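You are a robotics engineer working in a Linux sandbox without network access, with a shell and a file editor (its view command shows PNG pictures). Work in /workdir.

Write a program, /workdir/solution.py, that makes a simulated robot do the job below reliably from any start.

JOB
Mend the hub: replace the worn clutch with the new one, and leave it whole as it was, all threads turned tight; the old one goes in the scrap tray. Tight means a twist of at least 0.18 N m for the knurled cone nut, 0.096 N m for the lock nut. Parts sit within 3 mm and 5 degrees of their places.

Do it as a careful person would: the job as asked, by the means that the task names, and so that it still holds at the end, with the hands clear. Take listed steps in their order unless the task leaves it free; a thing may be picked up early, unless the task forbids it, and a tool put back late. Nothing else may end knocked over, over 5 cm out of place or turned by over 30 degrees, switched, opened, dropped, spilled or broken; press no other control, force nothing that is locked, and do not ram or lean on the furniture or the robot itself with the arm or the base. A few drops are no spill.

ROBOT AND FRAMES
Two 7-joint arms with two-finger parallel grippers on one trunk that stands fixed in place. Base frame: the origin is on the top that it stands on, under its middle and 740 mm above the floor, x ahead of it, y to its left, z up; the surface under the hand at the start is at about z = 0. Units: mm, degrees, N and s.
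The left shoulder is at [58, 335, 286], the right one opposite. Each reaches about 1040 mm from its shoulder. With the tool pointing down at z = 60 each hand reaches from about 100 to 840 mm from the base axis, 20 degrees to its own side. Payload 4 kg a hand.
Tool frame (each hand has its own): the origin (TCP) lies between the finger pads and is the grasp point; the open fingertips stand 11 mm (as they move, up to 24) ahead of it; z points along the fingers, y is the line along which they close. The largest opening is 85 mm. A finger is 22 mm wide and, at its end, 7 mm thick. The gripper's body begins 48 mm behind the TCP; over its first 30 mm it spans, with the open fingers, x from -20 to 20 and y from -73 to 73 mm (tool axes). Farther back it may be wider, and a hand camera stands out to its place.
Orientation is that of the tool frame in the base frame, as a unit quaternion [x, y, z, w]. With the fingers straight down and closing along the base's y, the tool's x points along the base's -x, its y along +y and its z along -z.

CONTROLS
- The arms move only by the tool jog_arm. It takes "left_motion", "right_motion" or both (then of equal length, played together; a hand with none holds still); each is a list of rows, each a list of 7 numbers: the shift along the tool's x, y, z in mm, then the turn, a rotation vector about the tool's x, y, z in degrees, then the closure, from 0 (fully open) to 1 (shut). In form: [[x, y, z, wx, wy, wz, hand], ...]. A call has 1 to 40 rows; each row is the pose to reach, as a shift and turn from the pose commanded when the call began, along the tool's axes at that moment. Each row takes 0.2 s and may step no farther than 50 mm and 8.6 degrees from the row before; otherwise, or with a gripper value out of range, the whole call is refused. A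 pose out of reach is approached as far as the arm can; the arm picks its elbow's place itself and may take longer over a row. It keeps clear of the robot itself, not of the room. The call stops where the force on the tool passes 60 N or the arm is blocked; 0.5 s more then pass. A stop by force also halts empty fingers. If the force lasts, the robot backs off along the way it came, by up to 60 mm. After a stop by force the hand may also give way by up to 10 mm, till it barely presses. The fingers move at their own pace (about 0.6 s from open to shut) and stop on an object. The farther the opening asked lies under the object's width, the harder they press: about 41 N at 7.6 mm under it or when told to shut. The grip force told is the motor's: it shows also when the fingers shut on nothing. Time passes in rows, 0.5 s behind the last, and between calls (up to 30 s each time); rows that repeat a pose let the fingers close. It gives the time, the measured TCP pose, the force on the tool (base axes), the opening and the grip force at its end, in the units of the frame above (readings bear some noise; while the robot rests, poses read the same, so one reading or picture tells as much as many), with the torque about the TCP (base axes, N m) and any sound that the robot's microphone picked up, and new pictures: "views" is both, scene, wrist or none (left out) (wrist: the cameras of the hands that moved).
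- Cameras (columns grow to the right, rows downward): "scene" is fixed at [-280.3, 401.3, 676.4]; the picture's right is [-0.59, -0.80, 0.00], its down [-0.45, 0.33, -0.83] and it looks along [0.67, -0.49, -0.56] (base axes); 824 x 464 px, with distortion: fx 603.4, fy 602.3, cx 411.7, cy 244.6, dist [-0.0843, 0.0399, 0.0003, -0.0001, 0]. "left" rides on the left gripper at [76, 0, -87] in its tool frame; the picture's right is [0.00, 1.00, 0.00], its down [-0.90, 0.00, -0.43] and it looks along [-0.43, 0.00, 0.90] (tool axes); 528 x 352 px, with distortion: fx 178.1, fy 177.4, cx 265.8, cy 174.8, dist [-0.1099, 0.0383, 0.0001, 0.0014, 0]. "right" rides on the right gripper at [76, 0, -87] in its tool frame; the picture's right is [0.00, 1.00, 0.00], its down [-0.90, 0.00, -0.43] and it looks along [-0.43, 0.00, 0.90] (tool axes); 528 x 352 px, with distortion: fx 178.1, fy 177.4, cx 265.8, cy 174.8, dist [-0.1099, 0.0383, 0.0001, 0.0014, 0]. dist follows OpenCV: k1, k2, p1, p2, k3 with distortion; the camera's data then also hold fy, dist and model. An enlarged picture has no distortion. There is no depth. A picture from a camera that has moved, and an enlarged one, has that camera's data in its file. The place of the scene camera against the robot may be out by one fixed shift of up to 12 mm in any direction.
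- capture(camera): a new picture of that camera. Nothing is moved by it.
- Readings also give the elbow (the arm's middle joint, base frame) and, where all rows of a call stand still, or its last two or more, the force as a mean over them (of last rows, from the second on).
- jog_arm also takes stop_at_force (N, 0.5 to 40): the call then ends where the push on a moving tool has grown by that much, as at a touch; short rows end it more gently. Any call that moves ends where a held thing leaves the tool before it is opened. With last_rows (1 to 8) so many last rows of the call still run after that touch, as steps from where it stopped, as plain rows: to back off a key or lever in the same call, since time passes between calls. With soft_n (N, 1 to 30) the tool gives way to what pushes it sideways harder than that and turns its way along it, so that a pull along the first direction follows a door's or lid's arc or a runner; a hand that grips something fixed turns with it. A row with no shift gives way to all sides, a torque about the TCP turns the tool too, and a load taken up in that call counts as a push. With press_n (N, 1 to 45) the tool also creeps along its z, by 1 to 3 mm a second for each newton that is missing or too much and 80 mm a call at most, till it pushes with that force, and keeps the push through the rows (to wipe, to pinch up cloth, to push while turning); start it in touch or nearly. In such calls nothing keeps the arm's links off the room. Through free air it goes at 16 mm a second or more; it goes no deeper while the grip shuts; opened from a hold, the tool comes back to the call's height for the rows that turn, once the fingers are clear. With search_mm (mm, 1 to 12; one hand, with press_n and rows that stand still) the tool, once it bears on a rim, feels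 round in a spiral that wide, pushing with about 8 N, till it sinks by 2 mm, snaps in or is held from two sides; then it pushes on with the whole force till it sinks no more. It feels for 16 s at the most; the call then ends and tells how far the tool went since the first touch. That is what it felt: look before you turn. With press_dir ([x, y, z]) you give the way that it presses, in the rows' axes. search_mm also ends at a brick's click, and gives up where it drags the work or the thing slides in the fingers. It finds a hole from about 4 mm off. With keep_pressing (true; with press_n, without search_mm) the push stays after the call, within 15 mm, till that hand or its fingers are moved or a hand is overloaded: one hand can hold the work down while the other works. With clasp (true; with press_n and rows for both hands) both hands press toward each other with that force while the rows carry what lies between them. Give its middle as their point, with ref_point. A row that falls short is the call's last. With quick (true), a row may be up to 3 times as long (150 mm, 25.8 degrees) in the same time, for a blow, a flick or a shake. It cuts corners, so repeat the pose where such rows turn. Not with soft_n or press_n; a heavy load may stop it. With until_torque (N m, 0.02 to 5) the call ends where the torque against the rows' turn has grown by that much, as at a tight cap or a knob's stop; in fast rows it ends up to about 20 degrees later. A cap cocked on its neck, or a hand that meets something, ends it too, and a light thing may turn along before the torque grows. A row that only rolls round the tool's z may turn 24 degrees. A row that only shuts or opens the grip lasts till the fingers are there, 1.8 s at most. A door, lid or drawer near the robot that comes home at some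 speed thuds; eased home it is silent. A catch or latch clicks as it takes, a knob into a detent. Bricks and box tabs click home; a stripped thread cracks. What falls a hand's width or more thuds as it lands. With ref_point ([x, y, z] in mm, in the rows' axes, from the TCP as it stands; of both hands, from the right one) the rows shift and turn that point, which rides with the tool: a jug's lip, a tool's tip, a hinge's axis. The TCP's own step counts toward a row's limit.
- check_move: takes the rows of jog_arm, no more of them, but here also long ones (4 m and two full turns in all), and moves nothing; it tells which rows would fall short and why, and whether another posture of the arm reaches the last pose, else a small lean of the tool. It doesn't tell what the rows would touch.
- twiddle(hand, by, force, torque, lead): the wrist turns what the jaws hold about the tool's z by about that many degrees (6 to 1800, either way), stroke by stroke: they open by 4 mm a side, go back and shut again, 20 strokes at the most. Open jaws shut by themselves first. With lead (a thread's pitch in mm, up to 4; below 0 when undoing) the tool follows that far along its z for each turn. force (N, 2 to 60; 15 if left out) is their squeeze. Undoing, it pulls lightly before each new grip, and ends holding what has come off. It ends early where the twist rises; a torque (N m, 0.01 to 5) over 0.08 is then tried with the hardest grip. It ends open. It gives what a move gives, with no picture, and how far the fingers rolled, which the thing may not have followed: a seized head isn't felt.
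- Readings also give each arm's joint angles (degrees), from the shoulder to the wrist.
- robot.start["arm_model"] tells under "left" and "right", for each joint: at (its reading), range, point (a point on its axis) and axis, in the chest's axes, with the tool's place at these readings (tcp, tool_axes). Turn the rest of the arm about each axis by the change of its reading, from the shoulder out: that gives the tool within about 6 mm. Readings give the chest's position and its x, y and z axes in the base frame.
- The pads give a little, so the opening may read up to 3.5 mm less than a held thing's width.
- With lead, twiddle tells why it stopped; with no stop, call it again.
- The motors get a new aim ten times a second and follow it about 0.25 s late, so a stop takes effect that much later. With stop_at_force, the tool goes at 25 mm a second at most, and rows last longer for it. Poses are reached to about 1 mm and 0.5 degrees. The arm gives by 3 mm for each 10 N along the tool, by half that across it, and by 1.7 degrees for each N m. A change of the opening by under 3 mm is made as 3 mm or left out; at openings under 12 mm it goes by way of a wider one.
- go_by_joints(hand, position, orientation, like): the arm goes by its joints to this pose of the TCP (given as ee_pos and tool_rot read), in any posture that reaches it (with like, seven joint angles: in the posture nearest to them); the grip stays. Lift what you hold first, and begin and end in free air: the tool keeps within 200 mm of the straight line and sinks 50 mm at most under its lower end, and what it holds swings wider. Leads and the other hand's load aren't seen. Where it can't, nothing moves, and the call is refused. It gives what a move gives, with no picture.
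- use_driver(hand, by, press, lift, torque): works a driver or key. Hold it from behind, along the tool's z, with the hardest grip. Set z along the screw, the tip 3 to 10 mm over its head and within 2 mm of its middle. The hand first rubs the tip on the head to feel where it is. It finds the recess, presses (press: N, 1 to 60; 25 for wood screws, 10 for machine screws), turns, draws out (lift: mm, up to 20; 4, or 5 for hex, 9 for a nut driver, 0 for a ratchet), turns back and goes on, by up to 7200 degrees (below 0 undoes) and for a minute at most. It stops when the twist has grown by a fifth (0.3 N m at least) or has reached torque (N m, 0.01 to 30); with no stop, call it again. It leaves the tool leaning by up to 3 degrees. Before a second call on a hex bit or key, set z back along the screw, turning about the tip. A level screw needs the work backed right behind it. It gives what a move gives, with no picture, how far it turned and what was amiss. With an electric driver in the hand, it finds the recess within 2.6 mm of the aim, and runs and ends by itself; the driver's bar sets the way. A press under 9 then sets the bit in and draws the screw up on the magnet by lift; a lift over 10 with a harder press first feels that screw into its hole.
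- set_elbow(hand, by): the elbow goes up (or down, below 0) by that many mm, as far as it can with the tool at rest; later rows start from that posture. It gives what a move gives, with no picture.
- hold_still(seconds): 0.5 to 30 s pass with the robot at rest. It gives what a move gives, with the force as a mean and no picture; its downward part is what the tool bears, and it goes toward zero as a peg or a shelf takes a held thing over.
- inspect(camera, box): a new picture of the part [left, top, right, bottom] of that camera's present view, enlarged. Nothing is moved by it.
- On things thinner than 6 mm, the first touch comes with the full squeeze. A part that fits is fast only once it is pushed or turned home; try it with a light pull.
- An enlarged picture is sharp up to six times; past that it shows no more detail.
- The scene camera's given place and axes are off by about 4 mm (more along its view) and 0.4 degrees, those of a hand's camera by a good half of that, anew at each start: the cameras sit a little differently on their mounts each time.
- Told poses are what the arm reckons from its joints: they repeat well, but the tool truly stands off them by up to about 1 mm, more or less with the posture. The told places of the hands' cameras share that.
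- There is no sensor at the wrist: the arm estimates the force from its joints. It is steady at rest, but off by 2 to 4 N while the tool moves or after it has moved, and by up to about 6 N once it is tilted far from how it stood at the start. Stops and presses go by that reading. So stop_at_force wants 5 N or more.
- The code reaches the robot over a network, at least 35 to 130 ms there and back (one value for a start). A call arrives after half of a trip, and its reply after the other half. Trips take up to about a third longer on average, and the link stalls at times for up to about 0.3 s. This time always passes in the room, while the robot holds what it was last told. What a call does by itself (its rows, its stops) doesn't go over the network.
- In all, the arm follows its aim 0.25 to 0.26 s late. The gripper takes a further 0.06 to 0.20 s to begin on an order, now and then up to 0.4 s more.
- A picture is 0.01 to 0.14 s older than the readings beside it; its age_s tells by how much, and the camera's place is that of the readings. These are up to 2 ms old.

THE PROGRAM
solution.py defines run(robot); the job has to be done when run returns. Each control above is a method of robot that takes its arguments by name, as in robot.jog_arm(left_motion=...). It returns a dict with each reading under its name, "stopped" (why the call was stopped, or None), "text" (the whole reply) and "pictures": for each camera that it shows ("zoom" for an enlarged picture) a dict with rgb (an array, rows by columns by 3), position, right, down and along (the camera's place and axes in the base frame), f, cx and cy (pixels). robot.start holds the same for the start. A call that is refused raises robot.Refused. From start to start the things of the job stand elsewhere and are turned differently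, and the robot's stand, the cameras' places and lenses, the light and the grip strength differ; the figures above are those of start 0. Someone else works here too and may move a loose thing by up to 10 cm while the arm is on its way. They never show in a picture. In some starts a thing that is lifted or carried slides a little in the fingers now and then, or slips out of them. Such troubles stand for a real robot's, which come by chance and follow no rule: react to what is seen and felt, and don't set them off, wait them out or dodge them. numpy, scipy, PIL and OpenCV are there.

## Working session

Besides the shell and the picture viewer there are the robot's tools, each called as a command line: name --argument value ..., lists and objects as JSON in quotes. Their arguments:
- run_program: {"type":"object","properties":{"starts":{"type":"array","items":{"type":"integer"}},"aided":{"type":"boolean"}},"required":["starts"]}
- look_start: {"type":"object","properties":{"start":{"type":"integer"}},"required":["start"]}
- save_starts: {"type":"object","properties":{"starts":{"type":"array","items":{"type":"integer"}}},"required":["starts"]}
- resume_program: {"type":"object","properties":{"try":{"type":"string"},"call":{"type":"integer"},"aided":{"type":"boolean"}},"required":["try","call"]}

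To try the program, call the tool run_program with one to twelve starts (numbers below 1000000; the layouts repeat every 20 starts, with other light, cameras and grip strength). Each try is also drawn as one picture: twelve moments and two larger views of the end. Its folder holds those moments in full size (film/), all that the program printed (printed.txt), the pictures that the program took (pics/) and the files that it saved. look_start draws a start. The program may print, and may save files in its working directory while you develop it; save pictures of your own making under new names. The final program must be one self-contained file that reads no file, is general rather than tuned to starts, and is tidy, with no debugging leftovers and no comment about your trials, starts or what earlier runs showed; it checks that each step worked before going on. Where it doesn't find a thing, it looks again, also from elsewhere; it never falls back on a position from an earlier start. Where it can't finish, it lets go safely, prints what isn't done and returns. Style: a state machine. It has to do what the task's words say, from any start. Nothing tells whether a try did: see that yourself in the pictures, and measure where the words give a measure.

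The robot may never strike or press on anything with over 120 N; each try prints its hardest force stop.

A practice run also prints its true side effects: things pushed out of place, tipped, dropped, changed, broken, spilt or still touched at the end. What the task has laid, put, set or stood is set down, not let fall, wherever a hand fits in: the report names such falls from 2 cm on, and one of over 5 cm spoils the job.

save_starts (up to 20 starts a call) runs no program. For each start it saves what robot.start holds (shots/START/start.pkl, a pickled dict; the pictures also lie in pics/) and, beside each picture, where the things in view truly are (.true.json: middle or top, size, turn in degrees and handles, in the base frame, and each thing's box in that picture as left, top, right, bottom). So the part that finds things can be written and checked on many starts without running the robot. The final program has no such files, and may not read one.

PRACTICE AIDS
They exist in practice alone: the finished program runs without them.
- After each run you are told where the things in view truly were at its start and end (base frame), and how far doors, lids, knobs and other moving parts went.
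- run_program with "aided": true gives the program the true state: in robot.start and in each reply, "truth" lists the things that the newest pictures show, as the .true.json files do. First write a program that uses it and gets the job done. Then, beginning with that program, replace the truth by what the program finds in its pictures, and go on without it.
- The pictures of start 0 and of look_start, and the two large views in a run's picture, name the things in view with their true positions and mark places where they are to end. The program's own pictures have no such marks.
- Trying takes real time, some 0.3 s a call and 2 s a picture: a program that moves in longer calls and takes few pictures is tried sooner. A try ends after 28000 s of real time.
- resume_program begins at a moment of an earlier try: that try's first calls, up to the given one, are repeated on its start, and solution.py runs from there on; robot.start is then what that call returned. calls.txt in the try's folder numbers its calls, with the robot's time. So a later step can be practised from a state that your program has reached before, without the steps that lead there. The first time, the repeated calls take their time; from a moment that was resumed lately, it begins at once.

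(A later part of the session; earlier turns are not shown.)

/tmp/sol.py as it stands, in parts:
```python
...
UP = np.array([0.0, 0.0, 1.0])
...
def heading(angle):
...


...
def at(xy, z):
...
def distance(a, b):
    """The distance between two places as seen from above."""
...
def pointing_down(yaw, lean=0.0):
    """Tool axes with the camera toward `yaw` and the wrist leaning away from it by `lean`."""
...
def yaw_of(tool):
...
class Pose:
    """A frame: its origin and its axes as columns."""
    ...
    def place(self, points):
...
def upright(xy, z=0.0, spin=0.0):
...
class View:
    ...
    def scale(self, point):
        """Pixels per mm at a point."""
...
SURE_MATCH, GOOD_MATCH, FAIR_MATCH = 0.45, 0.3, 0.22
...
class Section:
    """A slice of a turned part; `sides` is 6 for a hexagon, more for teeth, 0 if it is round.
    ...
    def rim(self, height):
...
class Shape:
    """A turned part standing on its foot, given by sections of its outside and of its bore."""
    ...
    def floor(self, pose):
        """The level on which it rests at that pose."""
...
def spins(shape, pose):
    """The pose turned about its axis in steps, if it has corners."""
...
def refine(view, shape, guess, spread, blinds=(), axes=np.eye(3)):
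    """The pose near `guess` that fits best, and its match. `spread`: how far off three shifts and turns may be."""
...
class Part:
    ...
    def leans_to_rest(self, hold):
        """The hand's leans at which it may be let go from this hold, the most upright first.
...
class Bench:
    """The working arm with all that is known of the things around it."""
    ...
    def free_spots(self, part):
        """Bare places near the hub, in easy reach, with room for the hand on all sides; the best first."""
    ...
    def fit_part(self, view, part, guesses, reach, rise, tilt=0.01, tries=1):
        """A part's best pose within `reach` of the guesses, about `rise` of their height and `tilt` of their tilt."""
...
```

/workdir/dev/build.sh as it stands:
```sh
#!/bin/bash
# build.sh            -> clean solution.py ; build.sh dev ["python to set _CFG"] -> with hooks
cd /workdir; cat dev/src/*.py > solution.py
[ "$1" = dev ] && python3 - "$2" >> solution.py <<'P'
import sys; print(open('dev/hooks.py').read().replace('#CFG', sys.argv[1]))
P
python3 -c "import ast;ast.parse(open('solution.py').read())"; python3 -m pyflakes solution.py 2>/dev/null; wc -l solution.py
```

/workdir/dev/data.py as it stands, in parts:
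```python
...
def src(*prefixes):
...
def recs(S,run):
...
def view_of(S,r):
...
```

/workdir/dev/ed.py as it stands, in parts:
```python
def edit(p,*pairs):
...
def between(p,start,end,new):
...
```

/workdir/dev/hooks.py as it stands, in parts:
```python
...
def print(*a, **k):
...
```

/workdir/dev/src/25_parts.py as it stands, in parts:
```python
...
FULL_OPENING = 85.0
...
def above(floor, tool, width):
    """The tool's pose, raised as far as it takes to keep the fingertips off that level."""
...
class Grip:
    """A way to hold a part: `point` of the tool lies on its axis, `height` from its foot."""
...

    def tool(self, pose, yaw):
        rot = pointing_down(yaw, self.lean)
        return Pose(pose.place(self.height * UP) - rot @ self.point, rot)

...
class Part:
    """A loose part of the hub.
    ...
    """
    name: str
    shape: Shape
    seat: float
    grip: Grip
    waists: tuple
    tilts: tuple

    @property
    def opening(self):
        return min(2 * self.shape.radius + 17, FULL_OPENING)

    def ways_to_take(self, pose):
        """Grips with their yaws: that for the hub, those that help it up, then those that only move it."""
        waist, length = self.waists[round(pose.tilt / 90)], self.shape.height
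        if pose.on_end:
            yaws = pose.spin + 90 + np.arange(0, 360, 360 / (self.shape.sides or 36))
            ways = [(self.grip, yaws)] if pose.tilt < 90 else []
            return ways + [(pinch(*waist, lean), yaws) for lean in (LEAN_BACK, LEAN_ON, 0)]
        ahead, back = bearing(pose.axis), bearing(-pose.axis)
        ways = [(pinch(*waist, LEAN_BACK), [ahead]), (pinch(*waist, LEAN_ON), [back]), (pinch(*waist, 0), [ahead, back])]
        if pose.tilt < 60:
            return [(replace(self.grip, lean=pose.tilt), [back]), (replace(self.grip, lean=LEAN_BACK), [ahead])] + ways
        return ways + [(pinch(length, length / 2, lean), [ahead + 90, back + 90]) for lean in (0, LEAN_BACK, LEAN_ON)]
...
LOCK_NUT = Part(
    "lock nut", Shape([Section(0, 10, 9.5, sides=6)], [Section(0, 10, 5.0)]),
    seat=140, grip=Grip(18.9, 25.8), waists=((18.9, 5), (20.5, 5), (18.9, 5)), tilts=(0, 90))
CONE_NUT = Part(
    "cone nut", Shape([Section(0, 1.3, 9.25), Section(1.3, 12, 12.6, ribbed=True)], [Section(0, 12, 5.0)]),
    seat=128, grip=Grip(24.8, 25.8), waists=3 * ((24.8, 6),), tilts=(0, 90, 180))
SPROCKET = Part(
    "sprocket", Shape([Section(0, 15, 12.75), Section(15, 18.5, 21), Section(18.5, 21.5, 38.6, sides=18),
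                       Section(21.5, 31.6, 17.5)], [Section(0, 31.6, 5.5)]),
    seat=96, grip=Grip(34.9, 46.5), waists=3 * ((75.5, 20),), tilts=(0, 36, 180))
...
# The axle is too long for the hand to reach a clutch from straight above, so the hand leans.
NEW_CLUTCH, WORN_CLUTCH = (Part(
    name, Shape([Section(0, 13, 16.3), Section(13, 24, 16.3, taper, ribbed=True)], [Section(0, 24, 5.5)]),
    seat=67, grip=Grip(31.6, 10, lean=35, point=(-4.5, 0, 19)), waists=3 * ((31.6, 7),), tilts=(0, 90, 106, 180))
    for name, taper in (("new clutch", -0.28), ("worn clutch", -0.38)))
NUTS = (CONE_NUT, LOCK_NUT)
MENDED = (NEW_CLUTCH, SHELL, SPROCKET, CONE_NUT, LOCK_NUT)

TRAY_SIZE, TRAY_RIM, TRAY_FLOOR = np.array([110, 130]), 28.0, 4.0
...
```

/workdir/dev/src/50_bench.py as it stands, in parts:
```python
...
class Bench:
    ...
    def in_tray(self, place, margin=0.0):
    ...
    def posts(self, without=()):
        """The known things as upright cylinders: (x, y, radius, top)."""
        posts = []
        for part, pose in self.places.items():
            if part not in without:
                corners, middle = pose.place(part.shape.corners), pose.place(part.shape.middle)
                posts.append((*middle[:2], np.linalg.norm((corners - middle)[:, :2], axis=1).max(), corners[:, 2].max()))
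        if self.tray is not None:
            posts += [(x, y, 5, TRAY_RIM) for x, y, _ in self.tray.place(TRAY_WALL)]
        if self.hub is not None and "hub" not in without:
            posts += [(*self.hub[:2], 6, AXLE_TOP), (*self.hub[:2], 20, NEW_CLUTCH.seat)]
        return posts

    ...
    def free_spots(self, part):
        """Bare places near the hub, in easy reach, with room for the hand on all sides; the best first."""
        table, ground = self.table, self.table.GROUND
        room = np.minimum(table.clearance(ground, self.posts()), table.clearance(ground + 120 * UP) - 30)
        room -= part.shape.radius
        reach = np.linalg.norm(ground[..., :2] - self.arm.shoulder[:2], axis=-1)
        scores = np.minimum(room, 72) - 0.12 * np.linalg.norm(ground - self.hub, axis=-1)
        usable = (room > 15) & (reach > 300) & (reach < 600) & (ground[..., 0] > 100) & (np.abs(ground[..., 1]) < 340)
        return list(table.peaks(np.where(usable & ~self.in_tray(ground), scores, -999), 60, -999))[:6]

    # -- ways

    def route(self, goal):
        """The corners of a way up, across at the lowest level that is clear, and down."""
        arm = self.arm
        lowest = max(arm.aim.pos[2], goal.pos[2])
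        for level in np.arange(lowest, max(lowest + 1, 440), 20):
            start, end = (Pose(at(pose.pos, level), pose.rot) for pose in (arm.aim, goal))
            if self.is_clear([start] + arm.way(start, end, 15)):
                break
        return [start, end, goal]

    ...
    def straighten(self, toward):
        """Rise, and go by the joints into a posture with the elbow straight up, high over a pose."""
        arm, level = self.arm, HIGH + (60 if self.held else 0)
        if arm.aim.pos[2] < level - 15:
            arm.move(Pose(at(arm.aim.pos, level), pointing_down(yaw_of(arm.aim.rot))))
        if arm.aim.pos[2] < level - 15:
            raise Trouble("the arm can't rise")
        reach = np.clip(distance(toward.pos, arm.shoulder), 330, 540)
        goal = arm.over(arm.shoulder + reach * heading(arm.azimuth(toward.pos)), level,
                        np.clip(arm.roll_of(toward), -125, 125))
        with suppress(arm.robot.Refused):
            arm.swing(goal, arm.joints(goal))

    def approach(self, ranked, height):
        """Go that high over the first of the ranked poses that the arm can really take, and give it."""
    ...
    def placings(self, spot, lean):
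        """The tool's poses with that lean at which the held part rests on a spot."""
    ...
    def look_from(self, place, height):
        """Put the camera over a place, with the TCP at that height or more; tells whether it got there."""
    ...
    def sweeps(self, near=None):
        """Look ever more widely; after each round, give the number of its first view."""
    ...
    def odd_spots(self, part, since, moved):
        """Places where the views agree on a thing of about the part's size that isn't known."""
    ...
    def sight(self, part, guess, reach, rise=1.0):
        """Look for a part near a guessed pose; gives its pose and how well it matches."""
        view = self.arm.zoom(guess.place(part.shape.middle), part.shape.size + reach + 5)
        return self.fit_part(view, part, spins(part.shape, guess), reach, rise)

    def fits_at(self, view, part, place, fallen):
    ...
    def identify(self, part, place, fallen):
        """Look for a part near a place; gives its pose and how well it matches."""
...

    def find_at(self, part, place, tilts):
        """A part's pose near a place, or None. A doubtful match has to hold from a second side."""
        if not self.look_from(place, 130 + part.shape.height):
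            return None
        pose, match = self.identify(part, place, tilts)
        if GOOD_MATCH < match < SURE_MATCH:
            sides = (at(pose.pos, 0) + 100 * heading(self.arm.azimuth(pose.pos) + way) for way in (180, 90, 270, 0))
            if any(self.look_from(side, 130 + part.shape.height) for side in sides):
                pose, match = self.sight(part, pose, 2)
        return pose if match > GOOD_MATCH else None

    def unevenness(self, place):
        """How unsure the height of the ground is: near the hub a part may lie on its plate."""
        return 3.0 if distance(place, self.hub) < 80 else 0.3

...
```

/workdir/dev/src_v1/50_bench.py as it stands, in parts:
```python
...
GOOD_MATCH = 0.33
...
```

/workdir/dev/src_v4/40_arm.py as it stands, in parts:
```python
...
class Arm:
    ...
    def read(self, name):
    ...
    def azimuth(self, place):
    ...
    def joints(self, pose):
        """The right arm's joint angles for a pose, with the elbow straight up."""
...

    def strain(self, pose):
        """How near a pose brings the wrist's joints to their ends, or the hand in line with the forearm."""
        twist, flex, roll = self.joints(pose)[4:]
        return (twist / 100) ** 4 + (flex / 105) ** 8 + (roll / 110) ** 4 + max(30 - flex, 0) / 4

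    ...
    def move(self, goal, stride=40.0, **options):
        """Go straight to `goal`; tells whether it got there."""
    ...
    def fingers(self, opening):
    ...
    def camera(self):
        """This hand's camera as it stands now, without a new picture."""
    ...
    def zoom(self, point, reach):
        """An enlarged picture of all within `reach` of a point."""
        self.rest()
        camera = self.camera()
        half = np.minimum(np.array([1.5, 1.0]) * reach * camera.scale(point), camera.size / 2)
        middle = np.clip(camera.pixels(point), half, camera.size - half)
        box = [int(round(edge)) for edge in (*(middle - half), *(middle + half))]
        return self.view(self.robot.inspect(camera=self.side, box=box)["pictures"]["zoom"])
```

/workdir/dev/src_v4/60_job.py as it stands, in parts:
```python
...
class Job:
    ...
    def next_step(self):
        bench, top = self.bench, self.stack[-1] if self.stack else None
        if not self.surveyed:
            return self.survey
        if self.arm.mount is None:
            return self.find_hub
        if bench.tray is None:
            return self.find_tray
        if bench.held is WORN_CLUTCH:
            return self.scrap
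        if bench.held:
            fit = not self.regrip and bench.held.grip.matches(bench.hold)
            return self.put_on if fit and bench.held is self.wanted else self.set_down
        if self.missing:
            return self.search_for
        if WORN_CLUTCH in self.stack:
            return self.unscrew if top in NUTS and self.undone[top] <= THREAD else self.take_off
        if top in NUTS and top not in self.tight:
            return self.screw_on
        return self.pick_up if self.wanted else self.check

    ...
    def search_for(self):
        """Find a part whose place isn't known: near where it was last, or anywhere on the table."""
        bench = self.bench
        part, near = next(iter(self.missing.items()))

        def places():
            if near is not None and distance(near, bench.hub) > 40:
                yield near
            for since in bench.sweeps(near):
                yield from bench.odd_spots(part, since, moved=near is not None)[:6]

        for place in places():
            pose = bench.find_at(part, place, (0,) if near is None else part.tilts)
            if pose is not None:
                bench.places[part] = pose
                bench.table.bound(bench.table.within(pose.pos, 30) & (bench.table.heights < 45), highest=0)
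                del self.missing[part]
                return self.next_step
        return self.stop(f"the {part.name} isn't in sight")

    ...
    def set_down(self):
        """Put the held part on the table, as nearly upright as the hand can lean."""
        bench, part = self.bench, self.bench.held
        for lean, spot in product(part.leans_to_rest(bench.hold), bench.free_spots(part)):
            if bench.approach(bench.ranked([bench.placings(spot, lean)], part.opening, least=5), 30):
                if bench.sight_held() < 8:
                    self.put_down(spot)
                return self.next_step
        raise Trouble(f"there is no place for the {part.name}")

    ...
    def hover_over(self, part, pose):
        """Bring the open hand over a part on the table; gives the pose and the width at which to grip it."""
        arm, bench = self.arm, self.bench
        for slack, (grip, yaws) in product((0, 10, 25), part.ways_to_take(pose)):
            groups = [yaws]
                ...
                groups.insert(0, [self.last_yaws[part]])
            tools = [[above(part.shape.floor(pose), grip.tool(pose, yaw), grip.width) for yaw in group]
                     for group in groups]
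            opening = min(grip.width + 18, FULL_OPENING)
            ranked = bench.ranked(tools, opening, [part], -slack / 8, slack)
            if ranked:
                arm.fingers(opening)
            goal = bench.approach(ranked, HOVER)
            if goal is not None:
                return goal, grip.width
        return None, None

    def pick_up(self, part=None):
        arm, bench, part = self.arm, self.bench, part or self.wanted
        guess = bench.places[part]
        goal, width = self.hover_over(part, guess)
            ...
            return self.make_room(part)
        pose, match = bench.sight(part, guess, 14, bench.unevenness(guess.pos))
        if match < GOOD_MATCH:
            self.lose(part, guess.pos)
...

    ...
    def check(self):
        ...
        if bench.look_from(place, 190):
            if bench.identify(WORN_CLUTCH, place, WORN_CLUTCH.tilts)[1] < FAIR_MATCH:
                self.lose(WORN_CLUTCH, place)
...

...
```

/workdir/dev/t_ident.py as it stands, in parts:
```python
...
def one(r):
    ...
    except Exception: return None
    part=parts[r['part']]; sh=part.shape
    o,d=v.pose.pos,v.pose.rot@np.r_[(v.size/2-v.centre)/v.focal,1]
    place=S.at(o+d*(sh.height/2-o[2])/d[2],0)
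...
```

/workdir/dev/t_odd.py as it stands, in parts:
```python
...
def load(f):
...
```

View /workdir/pics/a.png

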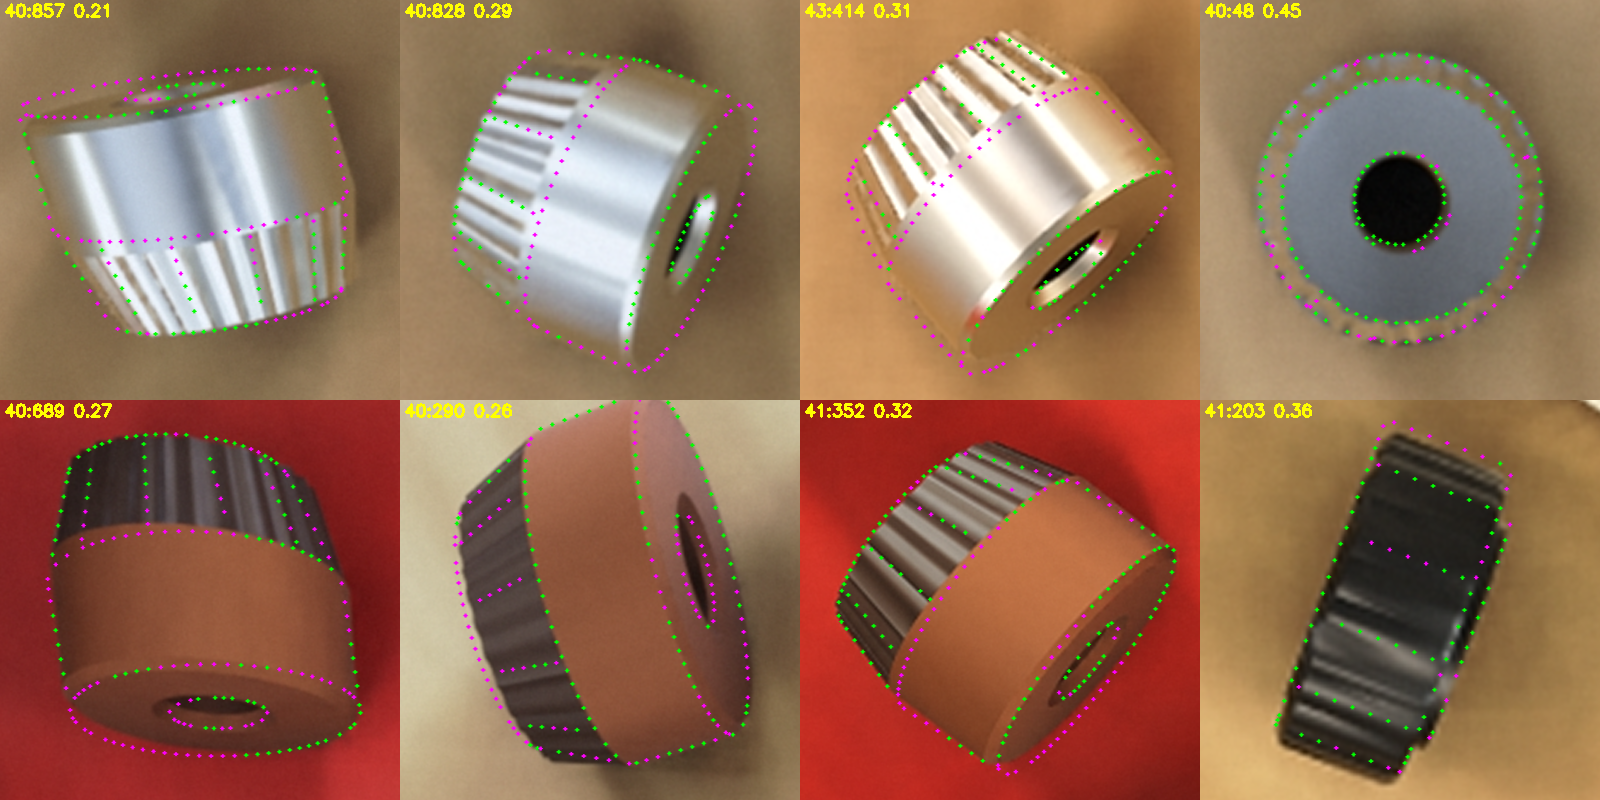

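```bash
cd /workdir && cat > dev/t_dims.py <<'E'
import sys, time; sys.path.insert(0,'/workdir/dev')
from data import *
from multiprocessing import Pool
S=src(); parts={p.name:p for p in (*S.MENDED,S.WORN_CLUTCH)}; Sec=S.Section
def shrink(v,pt,most=4.2):
    k=most/v.scale(pt)
    if k<1:
        size=np.round(v.size*k).astype(int); kk=size/v.size
        v.rgb=cv2.resize(v.rgb,tuple(map(int,size)),interpolation=cv2.INTER_AREA); v.covered=cv2.resize(v.covered,tuple(map(int,size)),interpolation=cv2.INTER_NEAREST)
        v.focal=v.focal*kk; v.centre=(v.centre+.5)*kk-.5; v.size=size; v.tensors={}
    return v
def samples(name):
    out=[]; part=parts[name]
    for x in pickle.load(open('/tmp/ident.pkl','rb')):
        if x['r']['part']==name and (x['inview'] and x['err']<5 or x['m']>.6): out.append(('lie' if 20<x['tilt']<160 else 'inv' if x['tilt']>90 else 'up',x['r'],S.Pose(*x['pose'])))
    for run in sorted(glob.glob('/workdir/runs/02[012]*')):
        seen={}
        for r in recs(S,os.path.basename(run)):
            if r['part']==name and r['state'] in('pick_up','take_off','put_on','unscrew') and r['truth'] and r['match']>.25 and np.linalg.norm(r['pose'].place(part.shape.middle)-r['truth']['centre'])<4:
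                key=r['kind']+('' if r['pose'].tilt<20 else 'lie')
                if key not in seen and 'zoom' in (r['file'] or ''): seen[key]=1; out.append((key,r,r['pose']))
    res=[]
    for kind,r,pose in out:
        try: res.append((kind,shrink(view_of(S,r),pose.pos),pose))
        except Exception: pass
    return res
def clutch(R,c,h,r,b,bc,rib):
    return S.Shape([Sec(0,c,R-c,1),Sec(c,h,R),Sec(h,24,R,(r-R)/(24-h),ribbed=rib>0)],[Sec(0,bc,b+bc,-1),Sec(bc,24,b)])
def cone(R,s,h,c,b,rib):
    return S.Shape([Sec(0,h,s),Sec(h,12-c,R,ribbed=rib>0)]+([Sec(12-c,12,R,-1)] if c>.05 else []),[Sec(0,12,b)])
def score(shape):
    d={}
    for kind,v,pose in D:
        bl=[(S.AXLE,S.upright(pose.pos))] if kind=='hub' else []
        d.setdefault(kind,[]).append(S.refine(v,shape,pose,[2,2,1.5,.01,.01,.01 if pose.on_end else 4],bl)[1])
    return d
def total(p): return np.mean([np.mean(a) for a in score(F(*p)).values()])
name=sys.argv[1]; D=samples(name); F=cone if 'cone' in name else clutch
show=lambda d:{k:(len(a),round(np.mean(a),2),round(min(a),2)) for k,a in d.items()}
print('old',show(score(parts[name].shape)))
p=eval(sys.argv[2]); best=total(p); pool=Pool(2)
for step in (.4,.2,.2):
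    for i in range(len(p)-1):
        c=[[round(v+s*step*(j==i),2) for j,v in enumerate(p)] for s in(-1,1)]
        c=[q for q in c if min(q)>=0]; t=pool.map(total,c)
        if max(t)>best: best=max(t); p=c[int(np.argmax(t))]
print(p,show(score(F(*p)))); print('norib',show(score(F(*p[:-1],0))))
E
(time timeout 570 python3 dev/t_dims.py "new clutch" "[16.1,0.9,14,13,5.6,1.1,1]"; timeout 300 python3 dev/t_dims.py "worn clutch" "[16.1,0.9,14,12.4,5.6,1.1,1]";  timeout 300 python3 dev/t_dims.py "cone nut" "[12.5,9.25,1.3,0.8,5,1]") 2>&1 | sed 's/np.float64//g' | cut -c1-400
```

```text
old {'up': (6, (0.51), 0.46), 'inv': (2, (0.71), 0.61), 'lie': (5, (0.31), 0.24), 'table': (11, (0.48), 0.42), 'tablelie': (2, (0.44), 0.37), 'held': (8, (0.52), 0.49), 'hub': (8, (0.35), 0.31)}
[16.5, 1.1, 14.0, 13.2, 5.4, 1.5, 1.0] {'up': (6, (0.58), 0.55), 'inv': (2, (0.71), 0.64), 'lie': (5, (0.38), 0.3), 'table': (11, (0.55), 0.5), 'tablelie': (2, (0.55), 0.53), 'held': (8, (0.55), 0.53), 'hub': (8, (0.32), 0.29)}
norib {'up': (6, (0.62), 0.6), 'inv': (2, (0.71), 0.64), 'lie': (5, (0.39), 0.25), 'table': (11, (0.59), 0.56), 'tablelie': (2, (0.55), 0.53), 'held': (8, (0.58), 0.56), 'hub': (8, (0.34), 0.31)}

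real	0m5.444s
user	0m8.656s
sys	0m0.177s
old {'lie': (8, (0.38), 0.32), 'up': (2, (0.67), 0.66), 'hub': (12, (0.59), 0.49), 'tablelie': (2, (0.46), 0.43), 'table': (1, (0.65), 0.65)}
[16.3, 1.1, 14.0, 12.0, 5.4, 1.3, 1.0] {'lie': (8, (0.56), 0.47), 'up': (2, (0.74), 0.72), 'hub': (12, (0.69), 0.58), 'tablelie': (2, (0.57), 0.5), 'table': (1, (0.78), 0.78)}
norib {'lie': (8, (0.61), 0.5), 'up': (2, (0.84), 0.83), 'hub': (12, (0.8), 0.68), 'tablelie': (2, (0.63), 0.61), 'table': (1, (0.85), 0.85)}
old {'up': (3, (0.67), 0.61), 'lie': (10, (0.54), 0.4), 'hub': (12, (0.37), 0.27), 'table': (8, (0.4), 0.36), 'held': (7, (0.43), 0.34), 'tablelie': (1, (0.47), 0.47)}
[12.5, 9.25, 1.5, 0.0, 5.0, 1.0] {'up': (3, (0.64), 0.55), 'lie': (10, (0.61), 0.41), 'hub': (12, (0.37), 0.29), 'table': (8, (0.44), 0.4), 'held': (7, (0.44), 0.36), 'tablelie': (1, (0.58), 0.58)}
norib {'up': (3, (0.64), 0.55), 'lie': (10, (0.61), 0.5), 'hub': (12, (0.37), 0.29), 'table': (8, (0.45), 0.4), 'held': (7, (0.51), 0.36), 'tablelie': (1, (0.59), 0.59)}
```

```bash
cd /workdir && python3 - <<'E'
import sys; sys.path.insert(0,'/workdir/dev')
from ed import *
edit('25_parts.py',
("Shape([Section(0, 1.3, 9.25), Section(1.3, 12, 12.6, ribbed=True)]","Shape([Section(0, 1.5, 9.25), Section(1.5, 12, 12.5)]"))
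between('25_parts.py','NEW_CLUTCH, WORN_CLUTCH = (Part(','NUTS = ','''NEW_CLUTCH, WORN_CLUTCH = (Part(
    name, Shape([Section(0, 1.1, 15.3, taper=1), Section(1.1, 14, 16.4), Section(14, 24, 16.4, taper, ribbed=ribbed)],
                [Section(0, 1.4, 6.8, taper=-1), Section(1.4, 24, 5.4)]),
    seat=67, grip=Grip(31.6, 10, lean=35, point=(-4.5, 0, 19)), waists=3 * ((31.6, 7),), tilts=(0, 90, 106, 180))
    for name, taper, ribbed in (("new clutch", -0.32, True), ("worn clutch", -0.44, False)))
''')
edit('40_arm.py',("np.array([1.5, 1.0]) * reach * camera.scale(point)","np.array([1.5, 1.0]) * max(reach, 40) * camera.scale(point)"))
edit('/workdir/dev/t_ident.py',("    part=parts[r['part']]; sh=part.shape\n","    part=parts[r['part']]; sh=part.shape; v=shrink(v,r['pos'])\n"))
s=open('dev/t_dims.py').read(); i=s.index('def shrink'); j=s.index('def samples')
open('dev/data.py','a').write('\n'+s[i:j].replace('most=4.2','most=4.4'))
E
cat > dev/t_hub.py <<'E'
# on-hub presence test levels: true vs absent
import sys, time; sys.path.insert(0,'/workdir/dev')
from data import *
S=src(); parts={p.name:p for p in (*S.MENDED,S.WORN_CLUTCH)}
out={}
for run in sorted(sum((glob.glob('/workdir/runs/'+a) for a in sys.argv[1:]),[])):
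    for r in recs(S,os.path.basename(run)):
        if r['state'] not in('take_off','put_on','screw_on','unscrew','pick_up','set_down') or r['kind']=='held' or 'zoom' not in (r['file'] or ''): continue
        try: v=shrink(view_of(S,r),r['pos'])
        except Exception: continue
        part=parts[r['part']]; b=S.Bench.__new__(S.Bench); b.hub=r['hub']; b.places={}
        t=r['truth']; here=t is not None and np.linalg.norm(r['pose'].place(part.shape.middle)-t['centre'])<5
        if len(out.get((r['part'],r['kind'],here),[]))>14: continue
        g=r['pose'] if r['kind']!='hub' else S.upright(r['hub'],r['pos'][2] if part in S.NUTS else part.seat,r['pose'].spin)
        m=b.fit_part(v,part,S.spins(part.shape,g),3 if r['kind']=='hub' else 10,1)[1]
        out.setdefault((r['part'],r['kind'],here),[]).append(round(m,2))
for k in sorted(out): print(k,len(out[k]),sorted(out[k])[:4],'..',sorted(out[k])[-3:])
E
(timeout 570 python3 dev/t_ident.py '022*' | grep -E "new clutch|BAD|NEG|time|t=[2-7]" | cut -c1-400); timeout 300 python3 dev/t_hub.py '022*' '021*' '020*'
```

```text
22_42 429 cone nut m=0.57 t=42/40 e=2  0:0.21 90:0.24 180:0.22 42:0.57
22_42 433 cone nut m=0.35 t=20/40 e=6 BAD 0:0.15 90:0.21 180:0.25 20:0.35
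22_40 48 new clutch m=0.50 t=0/0 e=1  0:0.5 90:0.11 106:0.17 180:0.24
22_40 733 new clutch m=0.54 t=0/0 e=1  0:0.54 90:0.16 106:0.15 180:0.26
22_41 48 new clutch m=0.59 t=0/0 e=3  0:0.59 90:0.13 106:0.14 180:0.27
22_42 48 new clutch m=0.57 t=0/0 e=1  0:0.57 90:0.16 106:0.14 180:0.3
22_43 48 new clutch m=0.56 t=0/0 e=1  0:0.56 90:0.13 106:0.13 180:0.22
22_43 354 new clutch m=0.59 t=0/0 e=2  0:0.59 90:0.14 106:0.13 180:0.3
22_40 828 new clutch m=0.44 t=106/106 e=1  0:0.14 90:0.18 106:0.44 180:0.13 63:0.14
22_40 853 new clutch m=0.37 t=106/106 e=1  0:0.15 90:0.16 106:0.37 180:0.12 42:0.11
22_40 857 new clutch m=0.32 t=106/106 e=2  0:0.15 90:0.19 106:0.32 180:0.1 139:0.1
22_43 414 new clutch m=0.42 t=106/106 e=1  0:0.15 90:0.19 106:0.42 180:0.14 159:0.11
22_43 441 new clutch m=0.36 t=106/106 e=3  0:0.14 90:0.16 106:0.36 180:0.14 57:0.12
22_40 794 new clutch m=0.60 t=180/180 e=2  0:0.28 90:0.13 106:0.15 180:0.6
NEG 12 [('22_43', 383, 'new ', 0.77, 180), ('22_41', 284, 'worn', 0.17, 106), ('22_41', 174, 'cone', 0.16, 90), ('22_40', 142, 'cone', 0.14, 90), ('22_41', 92, 'lock', 0.12, 90), ('22_43', 150, 'lock', 0.09, 90), ('22_43', 445, 'new ', 0.08, 106), ('22_42', 455, 'cone', 0.07, 90), ('22_40', 704, 'new ', 0.05, 90), ('22_43', 102, 'lock', 0.02, 90), ('22_43', 146, 'lock', 0.02, 90), ('22_43', 326, '
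time 10.578549915430496
('cone nut', 'hub', np.False_) 3 [0.08, 0.12, 0.12] .. [0.08, 0.12, 0.12]
('cone nut', 'hub', np.True_) 15 [0.27, 0.28, 0.33, 0.33] .. [0.44, 0.5, 0.51]
('cone nut', 'table', np.False_) 2 [0.02, 0.54] .. [0.02, 0.54]
('cone nut', 'table', np.True_) 15 [0.39, 0.4, 0.4, 0.4] .. [0.46, 0.47, 0.48]
('lock nut', 'hub', np.False_) 1 [0.12] .. [0.12]
('lock nut', 'hub', np.True_) 15 [0.8, 0.81, 0.86, 0.86] .. [0.91, 0.91, 0.94]
('lock nut', 'table', np.True_) 15 [0.85, 0.86, 0.86, 0.86] .. [0.89, 0.89, 0.9]
('new clutch', 'hub', np.False_) 2 [0.17, 0.21] .. [0.17, 0.21]
('new clutch', 'hub', np.True_) 8 [0.29, 0.31, 0.31, 0.31] .. [0.34, 0.34, 0.35]
('new clutch', 'table', np.False_) 6 [0.01, 0.01, 0.09, 0.1] .. [0.1, 0.14, 0.67]
('new clutch', 'table', np.True_) 15 [0.5, 0.51, 0.52, 0.52] .. [0.57, 0.57, 0.59]
('shell', 'hub', np.True_) 15 [0.52, 0.52, 0.54, 0.54] .. [0.62, 0.62, 0.66]
('shell', 'table', np.False_) 1 [0.03] .. [0.03]
('shell', 'table', np.True_) 15 [0.53, 0.53, 0.56, 0.57] .. [0.6, 0.61, 0.61]
('sprocket', 'hub', np.False_) 2 [0.09, 0.13] .. [0.09, 0.13]
('sprocket', 'hub', np.True_) 15 [0.5, 0.5, 0.51, 0.52] .. [0.56, 0.57, 0.58]
('sprocket', 'table', np.True_) 15 [0.52, 0.58, 0.58, 0.59] .. [0.62, 0.62, 0.65]
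('worn clutch', 'hub', False) 1 [0.22] .. [0.22]
('worn clutch', 'hub', np.True_) 12 [0.68, 0.77, 0.79, 0.8] .. [0.87, 0.87, 0.88]
('worn clutch', 'table', np.True_) 3 [0.59, 0.66, 0.86] .. [0.59, 0.66, 0.86]
```

```bash
cd /workdir && python3 - <<'E'
import sys; sys.path.insert(0,'/workdir/dev')
from ed import *
# posts per rim
edit('50_bench.py',
("""        posts = []
        for part, pose in self.places.items():
            if part not in without:
                corners, middle = pose.place(part.shape.corners), pose.place(part.shape.middle)
                posts.append((*middle[:2], np.linalg.norm((corners - middle)[:, :2], axis=1).max(), corners[:, 2].max()))
""","""        rims = [pose.place(points) for part, pose in self.places.items() if part not in without
                for points, _ in part.shape.rims]
        posts = [(*rim.mean(0)[:2], np.hypot(*(rim - rim.mean(0))[:, :2].T).max(), rim[:, 2].max()) for rim in rims]
"""),
("""        scores = np.minimum(room, 72) - 0.12 * np.linalg.norm(ground - self.hub, axis=-1)
""","""        scores = np.minimum(room, 72) - 0.12 * (np.linalg.norm(ground - self.hub, axis=-1) + (reach - 450).clip(0))
"""),
("""(Pose(at(pose.pos, level), pose.rot) for pose in (arm.aim, goal))""","""(arm.raised(pose, level) for pose in (arm.aim, goal))"""),
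("""            arm.move(Pose(at(arm.aim.pos, level), pointing_down(yaw_of(arm.aim.rot))))
""","""            arm.move(arm.raised(Pose(arm.aim.pos, pointing_down(yaw_of(arm.aim.rot))), level))
"""),
("""        return self.fit_part(view, part, spins(part.shape, guess), reach, rise)
""","""        return self.fit_part(view, part, spins(part.shape, guess), reach, rise, 0.01 if guess.on_end else 3)
"""),
("""    # -- ways
""",'''    def takings(self, part, pose, grip, yaws, slack=0.0):
        """The ranked poses in which the open hand can take a loose part by that grip, at a yaw from these groups."""
        tools = [[above(part.shape.floor(pose), grip.tool(pose, yaw), grip.width) for yaw in group] for group in yaws]
        return self.ranked(tools, grip.opening, [part], -slack / 8, slack)

    def can_stand_up(self, part, pose):
        """Whether a part that is let go at this pose stands, or can be taken in a way that helps it up."""
        return pose.tilt < 30 or any(self.takings(part, pose, grip, [yaws]) for grip, yaws in part.ways_to_take(pose)[:2])

    # -- ways
'''))
between('50_bench.py','    def find_at(self','    def unevenness','''    def find_at(self, part, place, fallen):
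        """A part's pose near a place, or None. A doubtful match has to hold from a second side."""
        height = place[2] + part.shape.height + 130
        if not self.look_from(place, height):
            return None
        pose, match = self.identify(part, place, fallen)
        if FAIR_MATCH < match < SURE_MATCH:
            sides = (pose.pos + 80 * heading(self.arm.azimuth(pose.pos) + way) for way in (180, 90, 270, 0))
            if any(self.look_from(side, height) for side in sides):
                pose, match = self.sight(part, pose, 2)
        return pose if match > FAIR_MATCH else None

    def ground(self, place):
        """The point of the table, or of the tray's floor, under a place."""
        return at(place, TRAY_FLOOR if self.in_tray(place) else 0)

''')
edit('40_arm.py',("""    def strain(self, pose):""",'''    def raised(self, pose, level):
        """The pose at that height, and as much nearer to the shoulder as the arm needs to reach it."""
        inward = -heading(self.azimuth(pose.pos))
        poses = [Pose(at(pose.pos, level) + shift * inward, pose.rot) for shift in range(0, 200, 10)]
        return next((each for each in poses if self.joints(each)[3] > 28), poses[-1])

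    def strain(self, pose):'''))
edit('25_parts.py',("""    def tool(self, pose, yaw):""",'''    @property
    def opening(self):
        return min(self.width + 18, FULL_OPENING)

    def tool(self, pose, yaw):'''),
("NUTS = (CONE_NUT, LOCK_NUT)","SPROCKET_LEDGE = 21.5\nNUTS = (CONE_NUT, LOCK_NUT)"))
edit('60_job.py',
("""            if near is not None and distance(near, bench.hub) > 40:
                yield near
            for since in bench.sweeps(near):
                yield from bench.odd_spots(part, since, moved=near is not None)[:6]
""","""            if near is not None and distance(near, bench.hub) > 40:
                yield bench.ground(near)
            for since in bench.sweeps(near):
                yield from map(bench.ground, bench.odd_spots(part, since, moved=near is not None)[:6])
                if part in NUTS and SPROCKET in bench.places:
                    ledge = bench.places[SPROCKET].place(SPROCKET_LEDGE * UP)
                    yield from (ledge + 22 * heading(way) for way in (0, 120, 240))
"""),
("""bench.find_at(part, place, (0,) if near is None else part.tilts)""","""bench.find_at(part, place, fallen=near is not None)"""),
("""            if bench.identify(WORN_CLUTCH, place, WORN_CLUTCH.tilts)[1] < FAIR_MATCH:""","""            if bench.identify(WORN_CLUTCH, bench.ground(place), fallen=True)[1] < FAIR_MATCH:"""),
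("""            tools = [[above(part.shape.floor(pose), grip.tool(pose, yaw), grip.width) for yaw in group]
                     for group in groups]
            opening = min(grip.width + 18, FULL_OPENING)
            ranked = bench.ranked(tools, opening, [part], -slack / 8, slack)
            if ranked:
                arm.fingers(opening)
""","""            ranked = bench.takings(part, pose, grip, groups, slack)
            if ranked:
                arm.fingers(grip.opening)
"""),
("""bench.unevenness(guess.pos))
        if match < GOOD_MATCH:""","""bench.unevenness(guess.pos))
        if match < FAIR_MATCH:"""),
("""            if bench.approach(bench.ranked([bench.placings(spot, lean)], part.opening, least=5), 30):
""","""            tools = [tool for tool in bench.placings(spot, lean) if bench.can_stand_up(part, tool * bench.hold)]
            if bench.approach(bench.ranked([tools], part.opening, least=5), 30):
"""),
("""        if self.missing:
            return self.search_for
""","""        if self.missing:
            return self.search_for
        if self.strays:
            return self.pick_up
"""),
("""    @property
    def wanted(self):""",'''    @property
    def strays(self):
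        """Loose parts that have come to lie on another part or close to the axle."""
        return [part for part, pose in self.bench.places.items() if part not in self.stack
                and (part.shape.floor(pose) > 15 or distance(pose.pos, self.bench.hub) < part.shape.size + 32)]

    @property
    def wanted(self):'''),
("self.arm, self.bench, part or self.wanted\n","self.arm, self.bench, part or next(iter(self.strays), self.wanted)\n"))
E
dev/build.sh dev "_CFG.update(drop=0.55, per_part=2, parts=('lock nut','cone nut','new clutch','worn clutch','shell'))"; grep -n "def sweeps" -A18 dev/src/50_bench.py | head -5
```

```text
1789 solution.py
171:    def sweeps(self, near=None):
172-        """Look ever more widely; after each round, give the number of its first view."""
173-        views = self.table.views
174-        if near is None:
175-            yield 0
```

```bash
cd /workdir && python3 - <<'E'
import sys; sys.path.insert(0,'/workdir/dev')
from ed import *
edit('60_job.py',
("""            for since in bench.sweeps(near):
                yield from map""","""            for count, since in enumerate(bench.sweeps(near)):
                yield from map"""),
("if part in NUTS and SPROCKET in bench.places:","if count == 0 and part in NUTS and SPROCKET in bench.places:"),
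("""        for lean, spot in product(part.leans_to_rest(bench.hold), bench.free_spots(part)):
            tools = [tool for tool in bench.placings(spot, lean) if bench.can_stand_up(part, tool * bench.hold)]
""","""        for lean, anyhow, spot in product(part.leans_to_rest(bench.hold), (False, True), bench.free_spots(part)):
            tools = [tool for tool in bench.placings(spot, lean) if anyhow or bench.can_stand_up(part, tool * bench.hold)]
"""))
E
dev/build.sh dev "_CFG.update(drop=0.55, per_part=2, parts=('lock nut','cone nut','new clutch','worn clutch','shell'))"; rm -rf runs/01[6-9]_start3* runs/018* runs/019*
```

```text
1789 solution.py
```

run_program --starts '[40,42,43,44,45,46,47,48]' --aided true

```text
start 40: the program ran to its end; ended at 1447 s after 759 calls; force stops 0; side effects: hub shell was dropped, not set down; hub clutch worn was dropped, not set down; picture: runs/023_start40/film.png
truly, at the start (base frame, mm): clutch middle [261.0, -106.0, 12.0], turned -33.0 degrees; hub shell middle [210.0, 100.0, 74.0], turned -90.0 degrees; sprocket driver middle [210.0, 100.0, 112.0], turned -90.0 degrees; knurled cone nut middle [210.0, 100.0, 134.0], turned -90.0 degrees; lock nut middle [210.0, 100.0, 145.0], turned -90.0 degrees; scrap tray top [451.0, -271.0, 4.0], turned -110.0 degrees; scrap tray middle [451.0, -271.0, 14.0], turned -110.0 degrees; hub leaflet middle [453.0, 120.0, 133.0], turned -77.0 degrees
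truly, at the end (base frame, mm): brake sleeve middle [210.0, 100.0, 56.0], turned -90.0 degrees; clutch middle [210.0, 99.0, 79.0], turned 81.0 degrees; hub shell middle [130.0, -510.0, 37.0], turned -83.0 degrees; sprocket driver middle [258.0, -231.0, 16.0], turned -128.0 degrees; knurled cone nut middle [281.0, -59.0, 6.0], turned 65.0 degrees; lock nut middle [127.0, 103.0, 5.0], turned -53.0 degrees; worn clutch middle [453.0, -270.0, 16.0], turned -80.0 degrees; scrap tray top [451.0, -271.0, 4.0], turned -110.0 degrees; hub leaflet middle [454.0, 120.0, 133.0], turned -76.0 degrees; scrap tray middle [451.0, -271.0, 14.0], turned -110.0 degrees
Not done: the shell isn't on the hub; the sprocket isn't on the hub; the cone nut isn't on the hub; the lock nut isn't on the hub

start 42: the program ran to its end; ended at 1400 s after 898 calls; force stops 0; side effects: none; picture: runs/023_start42/film.png
truly, at the start (base frame, mm): clutch middle [114.0, -71.0, 12.0], turned 21.0 degrees; hub shell middle [160.0, 100.0, 74.0], turned -90.0 degrees; sprocket driver middle [160.0, 100.0, 112.0], turned -90.0 degrees; knurled cone nut middle [160.0, 100.0, 134.0], turned -90.0 degrees; lock nut middle [160.0, 100.0, 145.0], turned -90.0 degrees; scrap tray top [330.0, -256.0, 4.0], turned -105.0 degrees; hub leaflet middle [451.0, 248.0, 133.0], turned -72.0 degrees; scrap tray middle [330.0, -256.0, 14.0], turned -105.0 degrees
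truly, at the end (base frame, mm): brake sleeve middle [160.0, 100.0, 56.0], turned -90.0 degrees; clutch middle [114.0, -71.0, 12.0], turned 21.0 degrees; hub shell middle [281.0, 140.0, 37.0], turned -21.0 degrees; sprocket driver middle [370.0, -91.0, 16.0], turned -130.0 degrees; knurled cone nut middle [241.0, -41.0, 6.0], turned 102.0 degrees; lock nut middle [271.0, 49.0, 5.0], turned 140.0 degrees; worn clutch middle [320.0, -12.0, 16.0], turned -140.0 degrees; scrap tray top [330.0, -256.0, 4.0], turned -105.0 degrees; hub leaflet middle [451.0, 248.0, 133.0], turned -72.0 degrees; scrap tray middle [330.0, -256.0, 14.0], turned -105.0 degrees
Not done: the worn clutch isn't in the scrap tray; the new clutch isn't on the hub; the shell isn't on the hub; the sprocket isn't on the hub; the cone nut isn't on the hub; the lock nut isn't on the hub

start 43: the program ran to its end; ended at 2371 s after 1715 calls; force stops 0; side effects: hub clutch worn was dropped, not set down; hub shell was dropped, not set down; picture: runs/023_start43/film.png
truly, at the start (base frame, mm): clutch middle [342.0, 27.0, 12.0], turned -126.0 degrees; hub shell middle [210.0, 100.0, 74.0], turned -90.0 degrees; sprocket driver middle [210.0, 100.0, 112.0], turned -90.0 degrees; knurled cone nut middle [210.0, 100.0, 134.0], turned -90.0 degrees; lock nut middle [210.0, 100.0, 145.0], turned -90.0 degrees; scrap tray top [317.0, -136.0, 4.0], turned -105.0 degrees; hub leaflet middle [518.0, 206.0, 133.0], turned -79.0 degrees; scrap tray middle [317.0, -136.0, 14.0], turned -105.0 degrees
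truly, at the end (base frame, mm): clutch middle [209.0, 100.0, 79.0], turned 83.0 degrees; hub shell middle [210.0, 100.0, 74.0], turned -68.0 degrees; sprocket driver middle [211.0, 99.0, 112.0], turned -90.0 degrees; knurled cone nut middle [210.0, 100.0, 134.0], turned -151.0 degrees; lock nut middle [210.0, 99.0, 145.0], turned 112.0 degrees; worn clutch middle [318.0, -132.0, 16.0], turned -70.0 degrees; scrap tray top [317.0, -136.0, 4.0], turned -105.0 degrees; hub leaflet middle [518.0, 206.0, 133.0], turned -79.0 degrees; scrap tray middle [317.0, -136.0, 14.0], turned -105.0 degrees
Not done: the lock nut isn't tight

start 44: the program ran to its end; ended at 1110 s after 758 calls; force stops 0; side effects: hub clutch worn was dropped, not set down; picture: runs/023_start44/film.png
truly, at the start (base frame, mm): clutch middle [3.0, 120.0, 12.0], turned 82.0 degrees; hub shell middle [110.0, 100.0, 74.0], turned -90.0 degrees; sprocket driver middle [110.0, 100.0, 112.0], turned -90.0 degrees; knurled cone nut middle [110.0, 100.0, 134.0], turned -90.0 degrees; lock nut middle [110.0, 100.0, 145.0], turned -90.0 degrees; scrap tray top [243.0, -248.0, 4.0], turned -93.0 degrees; hub leaflet middle [407.0, 98.0, 133.0], turned -90.0 degrees; game leaflet middle [676.0, 0.0, 133.0], turned 90.0 degrees
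truly, at the end (base frame, mm): hub shell middle [110.0, 101.0, 74.0], turned -94.0 degrees; sprocket driver middle [110.0, 101.0, 112.0], turned 10.0 degrees; knurled cone nut middle [212.0, 78.0, 6.0], turned 36.0 degrees; lock nut middle [209.0, -20.0, 5.0], turned -160.0 degrees; worn clutch middle [242.0, -244.0, 20.0], turned -90.0 degrees; scrap tray top [241.0, -254.0, 4.0], turned -94.0 degrees; hub leaflet middle [407.0, 98.0, 133.0], turned -90.0 degrees; scrap tray middle [241.0, -254.0, 14.0], turned -94.0 degrees
Not done: the cone nut isn't on the hub; the lock nut isn't on the hub

start 45: the program ran to its end; ended at 639 s after 437 calls; force stops 0; side effects: none; picture: runs/023_start45/film.png
truly, at the start (base frame, mm): clutch middle [99.0, -25.0, 12.0], turned -141.0 degrees; hub shell middle [210.0, 50.0, 74.0], turned -90.0 degrees; sprocket driver middle [210.0, 50.0, 112.0], turned -90.0 degrees; knurled cone nut middle [210.0, 50.0, 134.0], turned -90.0 degrees; lock nut middle [210.0, 50.0, 145.0], turned -90.0 degrees; scrap tray top [214.0, -164.0, 4.0], turned 119.0 degrees; hub leaflet middle [467.0, 143.0, 133.0], turned -84.0 degrees; scrap tray middle [214.0, -164.0, 14.0], turned 119.0 degrees
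truly, at the end (base frame, mm): brake sleeve middle [210.0, 50.0, 56.0], turned -90.0 degrees; clutch middle [210.0, 49.0, 79.0], turned -180.0 degrees; hub shell middle [431.0, 14.0, 31.0], turned -83.0 degrees; sprocket driver middle [361.0, -301.0, 16.0], turned -150.0 degrees; knurled cone nut middle [390.0, -180.0, 6.0], turned 74.0 degrees; lock nut middle [110.0, 170.0, 5.0], turned 170.0 degrees; scrap tray top [214.0, -164.0, 4.0], turned 119.0 degrees; scrap tray middle [214.0, -164.0, 14.0], turned 119.0 degrees; hub leaflet middle [524.0, 156.0, 133.0], turned -72.0 degrees
Not done: the shell isn't on the hub; the sprocket isn't on the hub; the cone nut isn't on the hub; the lock nut isn't on the hub

start 46: the program ran to its end; ended at 2099 s after 1570 calls; force stops 0; side effects: hub clutch worn was dropped, not set down; picture: runs/023_start46/film.png
truly, at the start (base frame, mm): clutch middle [368.0, 107.0, 12.0], turned 12.0 degrees; hub shell middle [210.0, 100.0, 74.0], turned -90.0 degrees; sprocket driver middle [210.0, 100.0, 112.0], turned -90.0 degrees; knurled cone nut middle [210.0, 100.0, 134.0], turned -90.0 degrees; lock nut middle [210.0, 100.0, 145.0], turned -90.0 degrees; scrap tray top [430.0, -234.0, 4.0], turned -61.0 degrees; hub leaflet middle [547.0, 157.0, 133.0], turned -86.0 degrees; scrap tray middle [430.0, -234.0, 14.0], turned -61.0 degrees
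truly, at the end (base frame, mm): clutch middle [211.0, 100.0, 79.0], turned -108.0 degrees; hub shell middle [210.0, 100.0, 74.0], turned -90.0 degrees; sprocket driver middle [210.0, 101.0, 112.0], turned -93.0 degrees; knurled cone nut middle [210.0, 100.0, 134.0], turned 28.0 degrees; lock nut middle [329.0, 10.0, 5.0], turned 130.0 degrees; worn clutch middle [415.0, -285.0, 16.0], turned 18.0 degrees; scrap tray top [430.0, -236.0, 4.0], turned -60.0 degrees; hub leaflet middle [547.0, 157.0, 133.0], turned -86.0 degrees
Not done: the lock nut isn't on the hub; the cone nut isn't tight

start 47: the program ran to its end; ended at 2998 s after 1905 calls; force stops 0; side effects: none; picture: runs/023_start47/film.png
truly, at the start (base frame, mm): clutch middle [425.0, 210.0, 12.0], turned -174.0 degrees; hub shell middle [450.0, 90.0, 74.0], turned -180.0 degrees; sprocket driver middle [450.0, 90.0, 112.0], turned -180.0 degrees; knurled cone nut middle [450.0, 90.0, 134.0], turned -180.0 degrees; lock nut middle [450.0, 90.0, 145.0], turned -180.0 degrees; scrap tray top [100.0, -127.0, 4.0], turned 172.0 degrees; hub leaflet middle [533.0, -178.0, 133.0], turned 173.0 degrees
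truly, at the end (base frame, mm): brake sleeve middle [450.0, 90.0, 56.0], turned 180.0 degrees; clutch middle [450.0, 91.0, 79.0], turned 179.0 degrees; hub shell middle [150.0, 139.0, 29.0], turned 160.0 degrees; sprocket driver middle [301.0, 226.0, 19.0], turned -155.0 degrees; knurled cone nut middle [261.0, 100.0, 6.0], turned 37.0 degrees; lock nut middle [302.0, 11.0, 5.0], turned 70.0 degrees; worn clutch middle [98.0, -128.0, 16.0], turned -90.0 degrees; scrap tray top [100.0, -127.0, 4.0], turned 172.0 degrees; scrap tray middle [100.0, -127.0, 14.0], turned 172.0 degrees
Not done: the shell isn't on the hub; the sprocket isn't on the hub; the cone nut isn't on the hub; the lock nut isn't on the hub

start 48: the program ran to its end; ended at 382 s after 337 calls; force stops 0; side effects: none; picture: runs/023_start48/film.png
truly, at the start (base frame, mm): clutch middle [256.0, -4.0, 12.0], turned 178.0 degrees; hub shell middle [160.0, 150.0, 74.0], turned -90.0 degrees; sprocket driver middle [160.0, 150.0, 112.0], turned -90.0 degrees; knurled cone nut middle [160.0, 150.0, 134.0], turned -90.0 degrees; lock nut middle [160.0, 150.0, 145.0], turned -90.0 degrees; scrap tray top [396.0, -165.0, 4.0], turned -129.0 degrees; hub leaflet middle [431.0, 242.0, 133.0], turned -93.0 degrees; game leaflet middle [726.0, 50.0, 133.0], turned 90.0 degrees; scrap tray middle [396.0, -165.0, 14.0], turned -129.0 degrees
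truly, at the end (base frame, mm): clutch middle [256.0, -4.0, 12.0], turned 178.0 degrees; hub shell middle [160.0, 150.0, 74.0], turned -90.0 degrees; sprocket driver middle [160.0, 150.0, 112.0], turned -90.0 degrees; knurled cone nut middle [160.0, 150.0, 134.0], turned -90.0 degrees; lock nut middle [169.0, 68.0, 36.0], turned 163.0 degrees; scrap tray top [396.0, -165.0, 4.0], turned -129.0 degrees; hub leaflet middle [431.0, 242.0, 133.0], turned -93.0 degrees
Not done: the worn clutch isn't in the scrap tray; the new clutch isn't on the hub; the lock nut isn't on the hub
```

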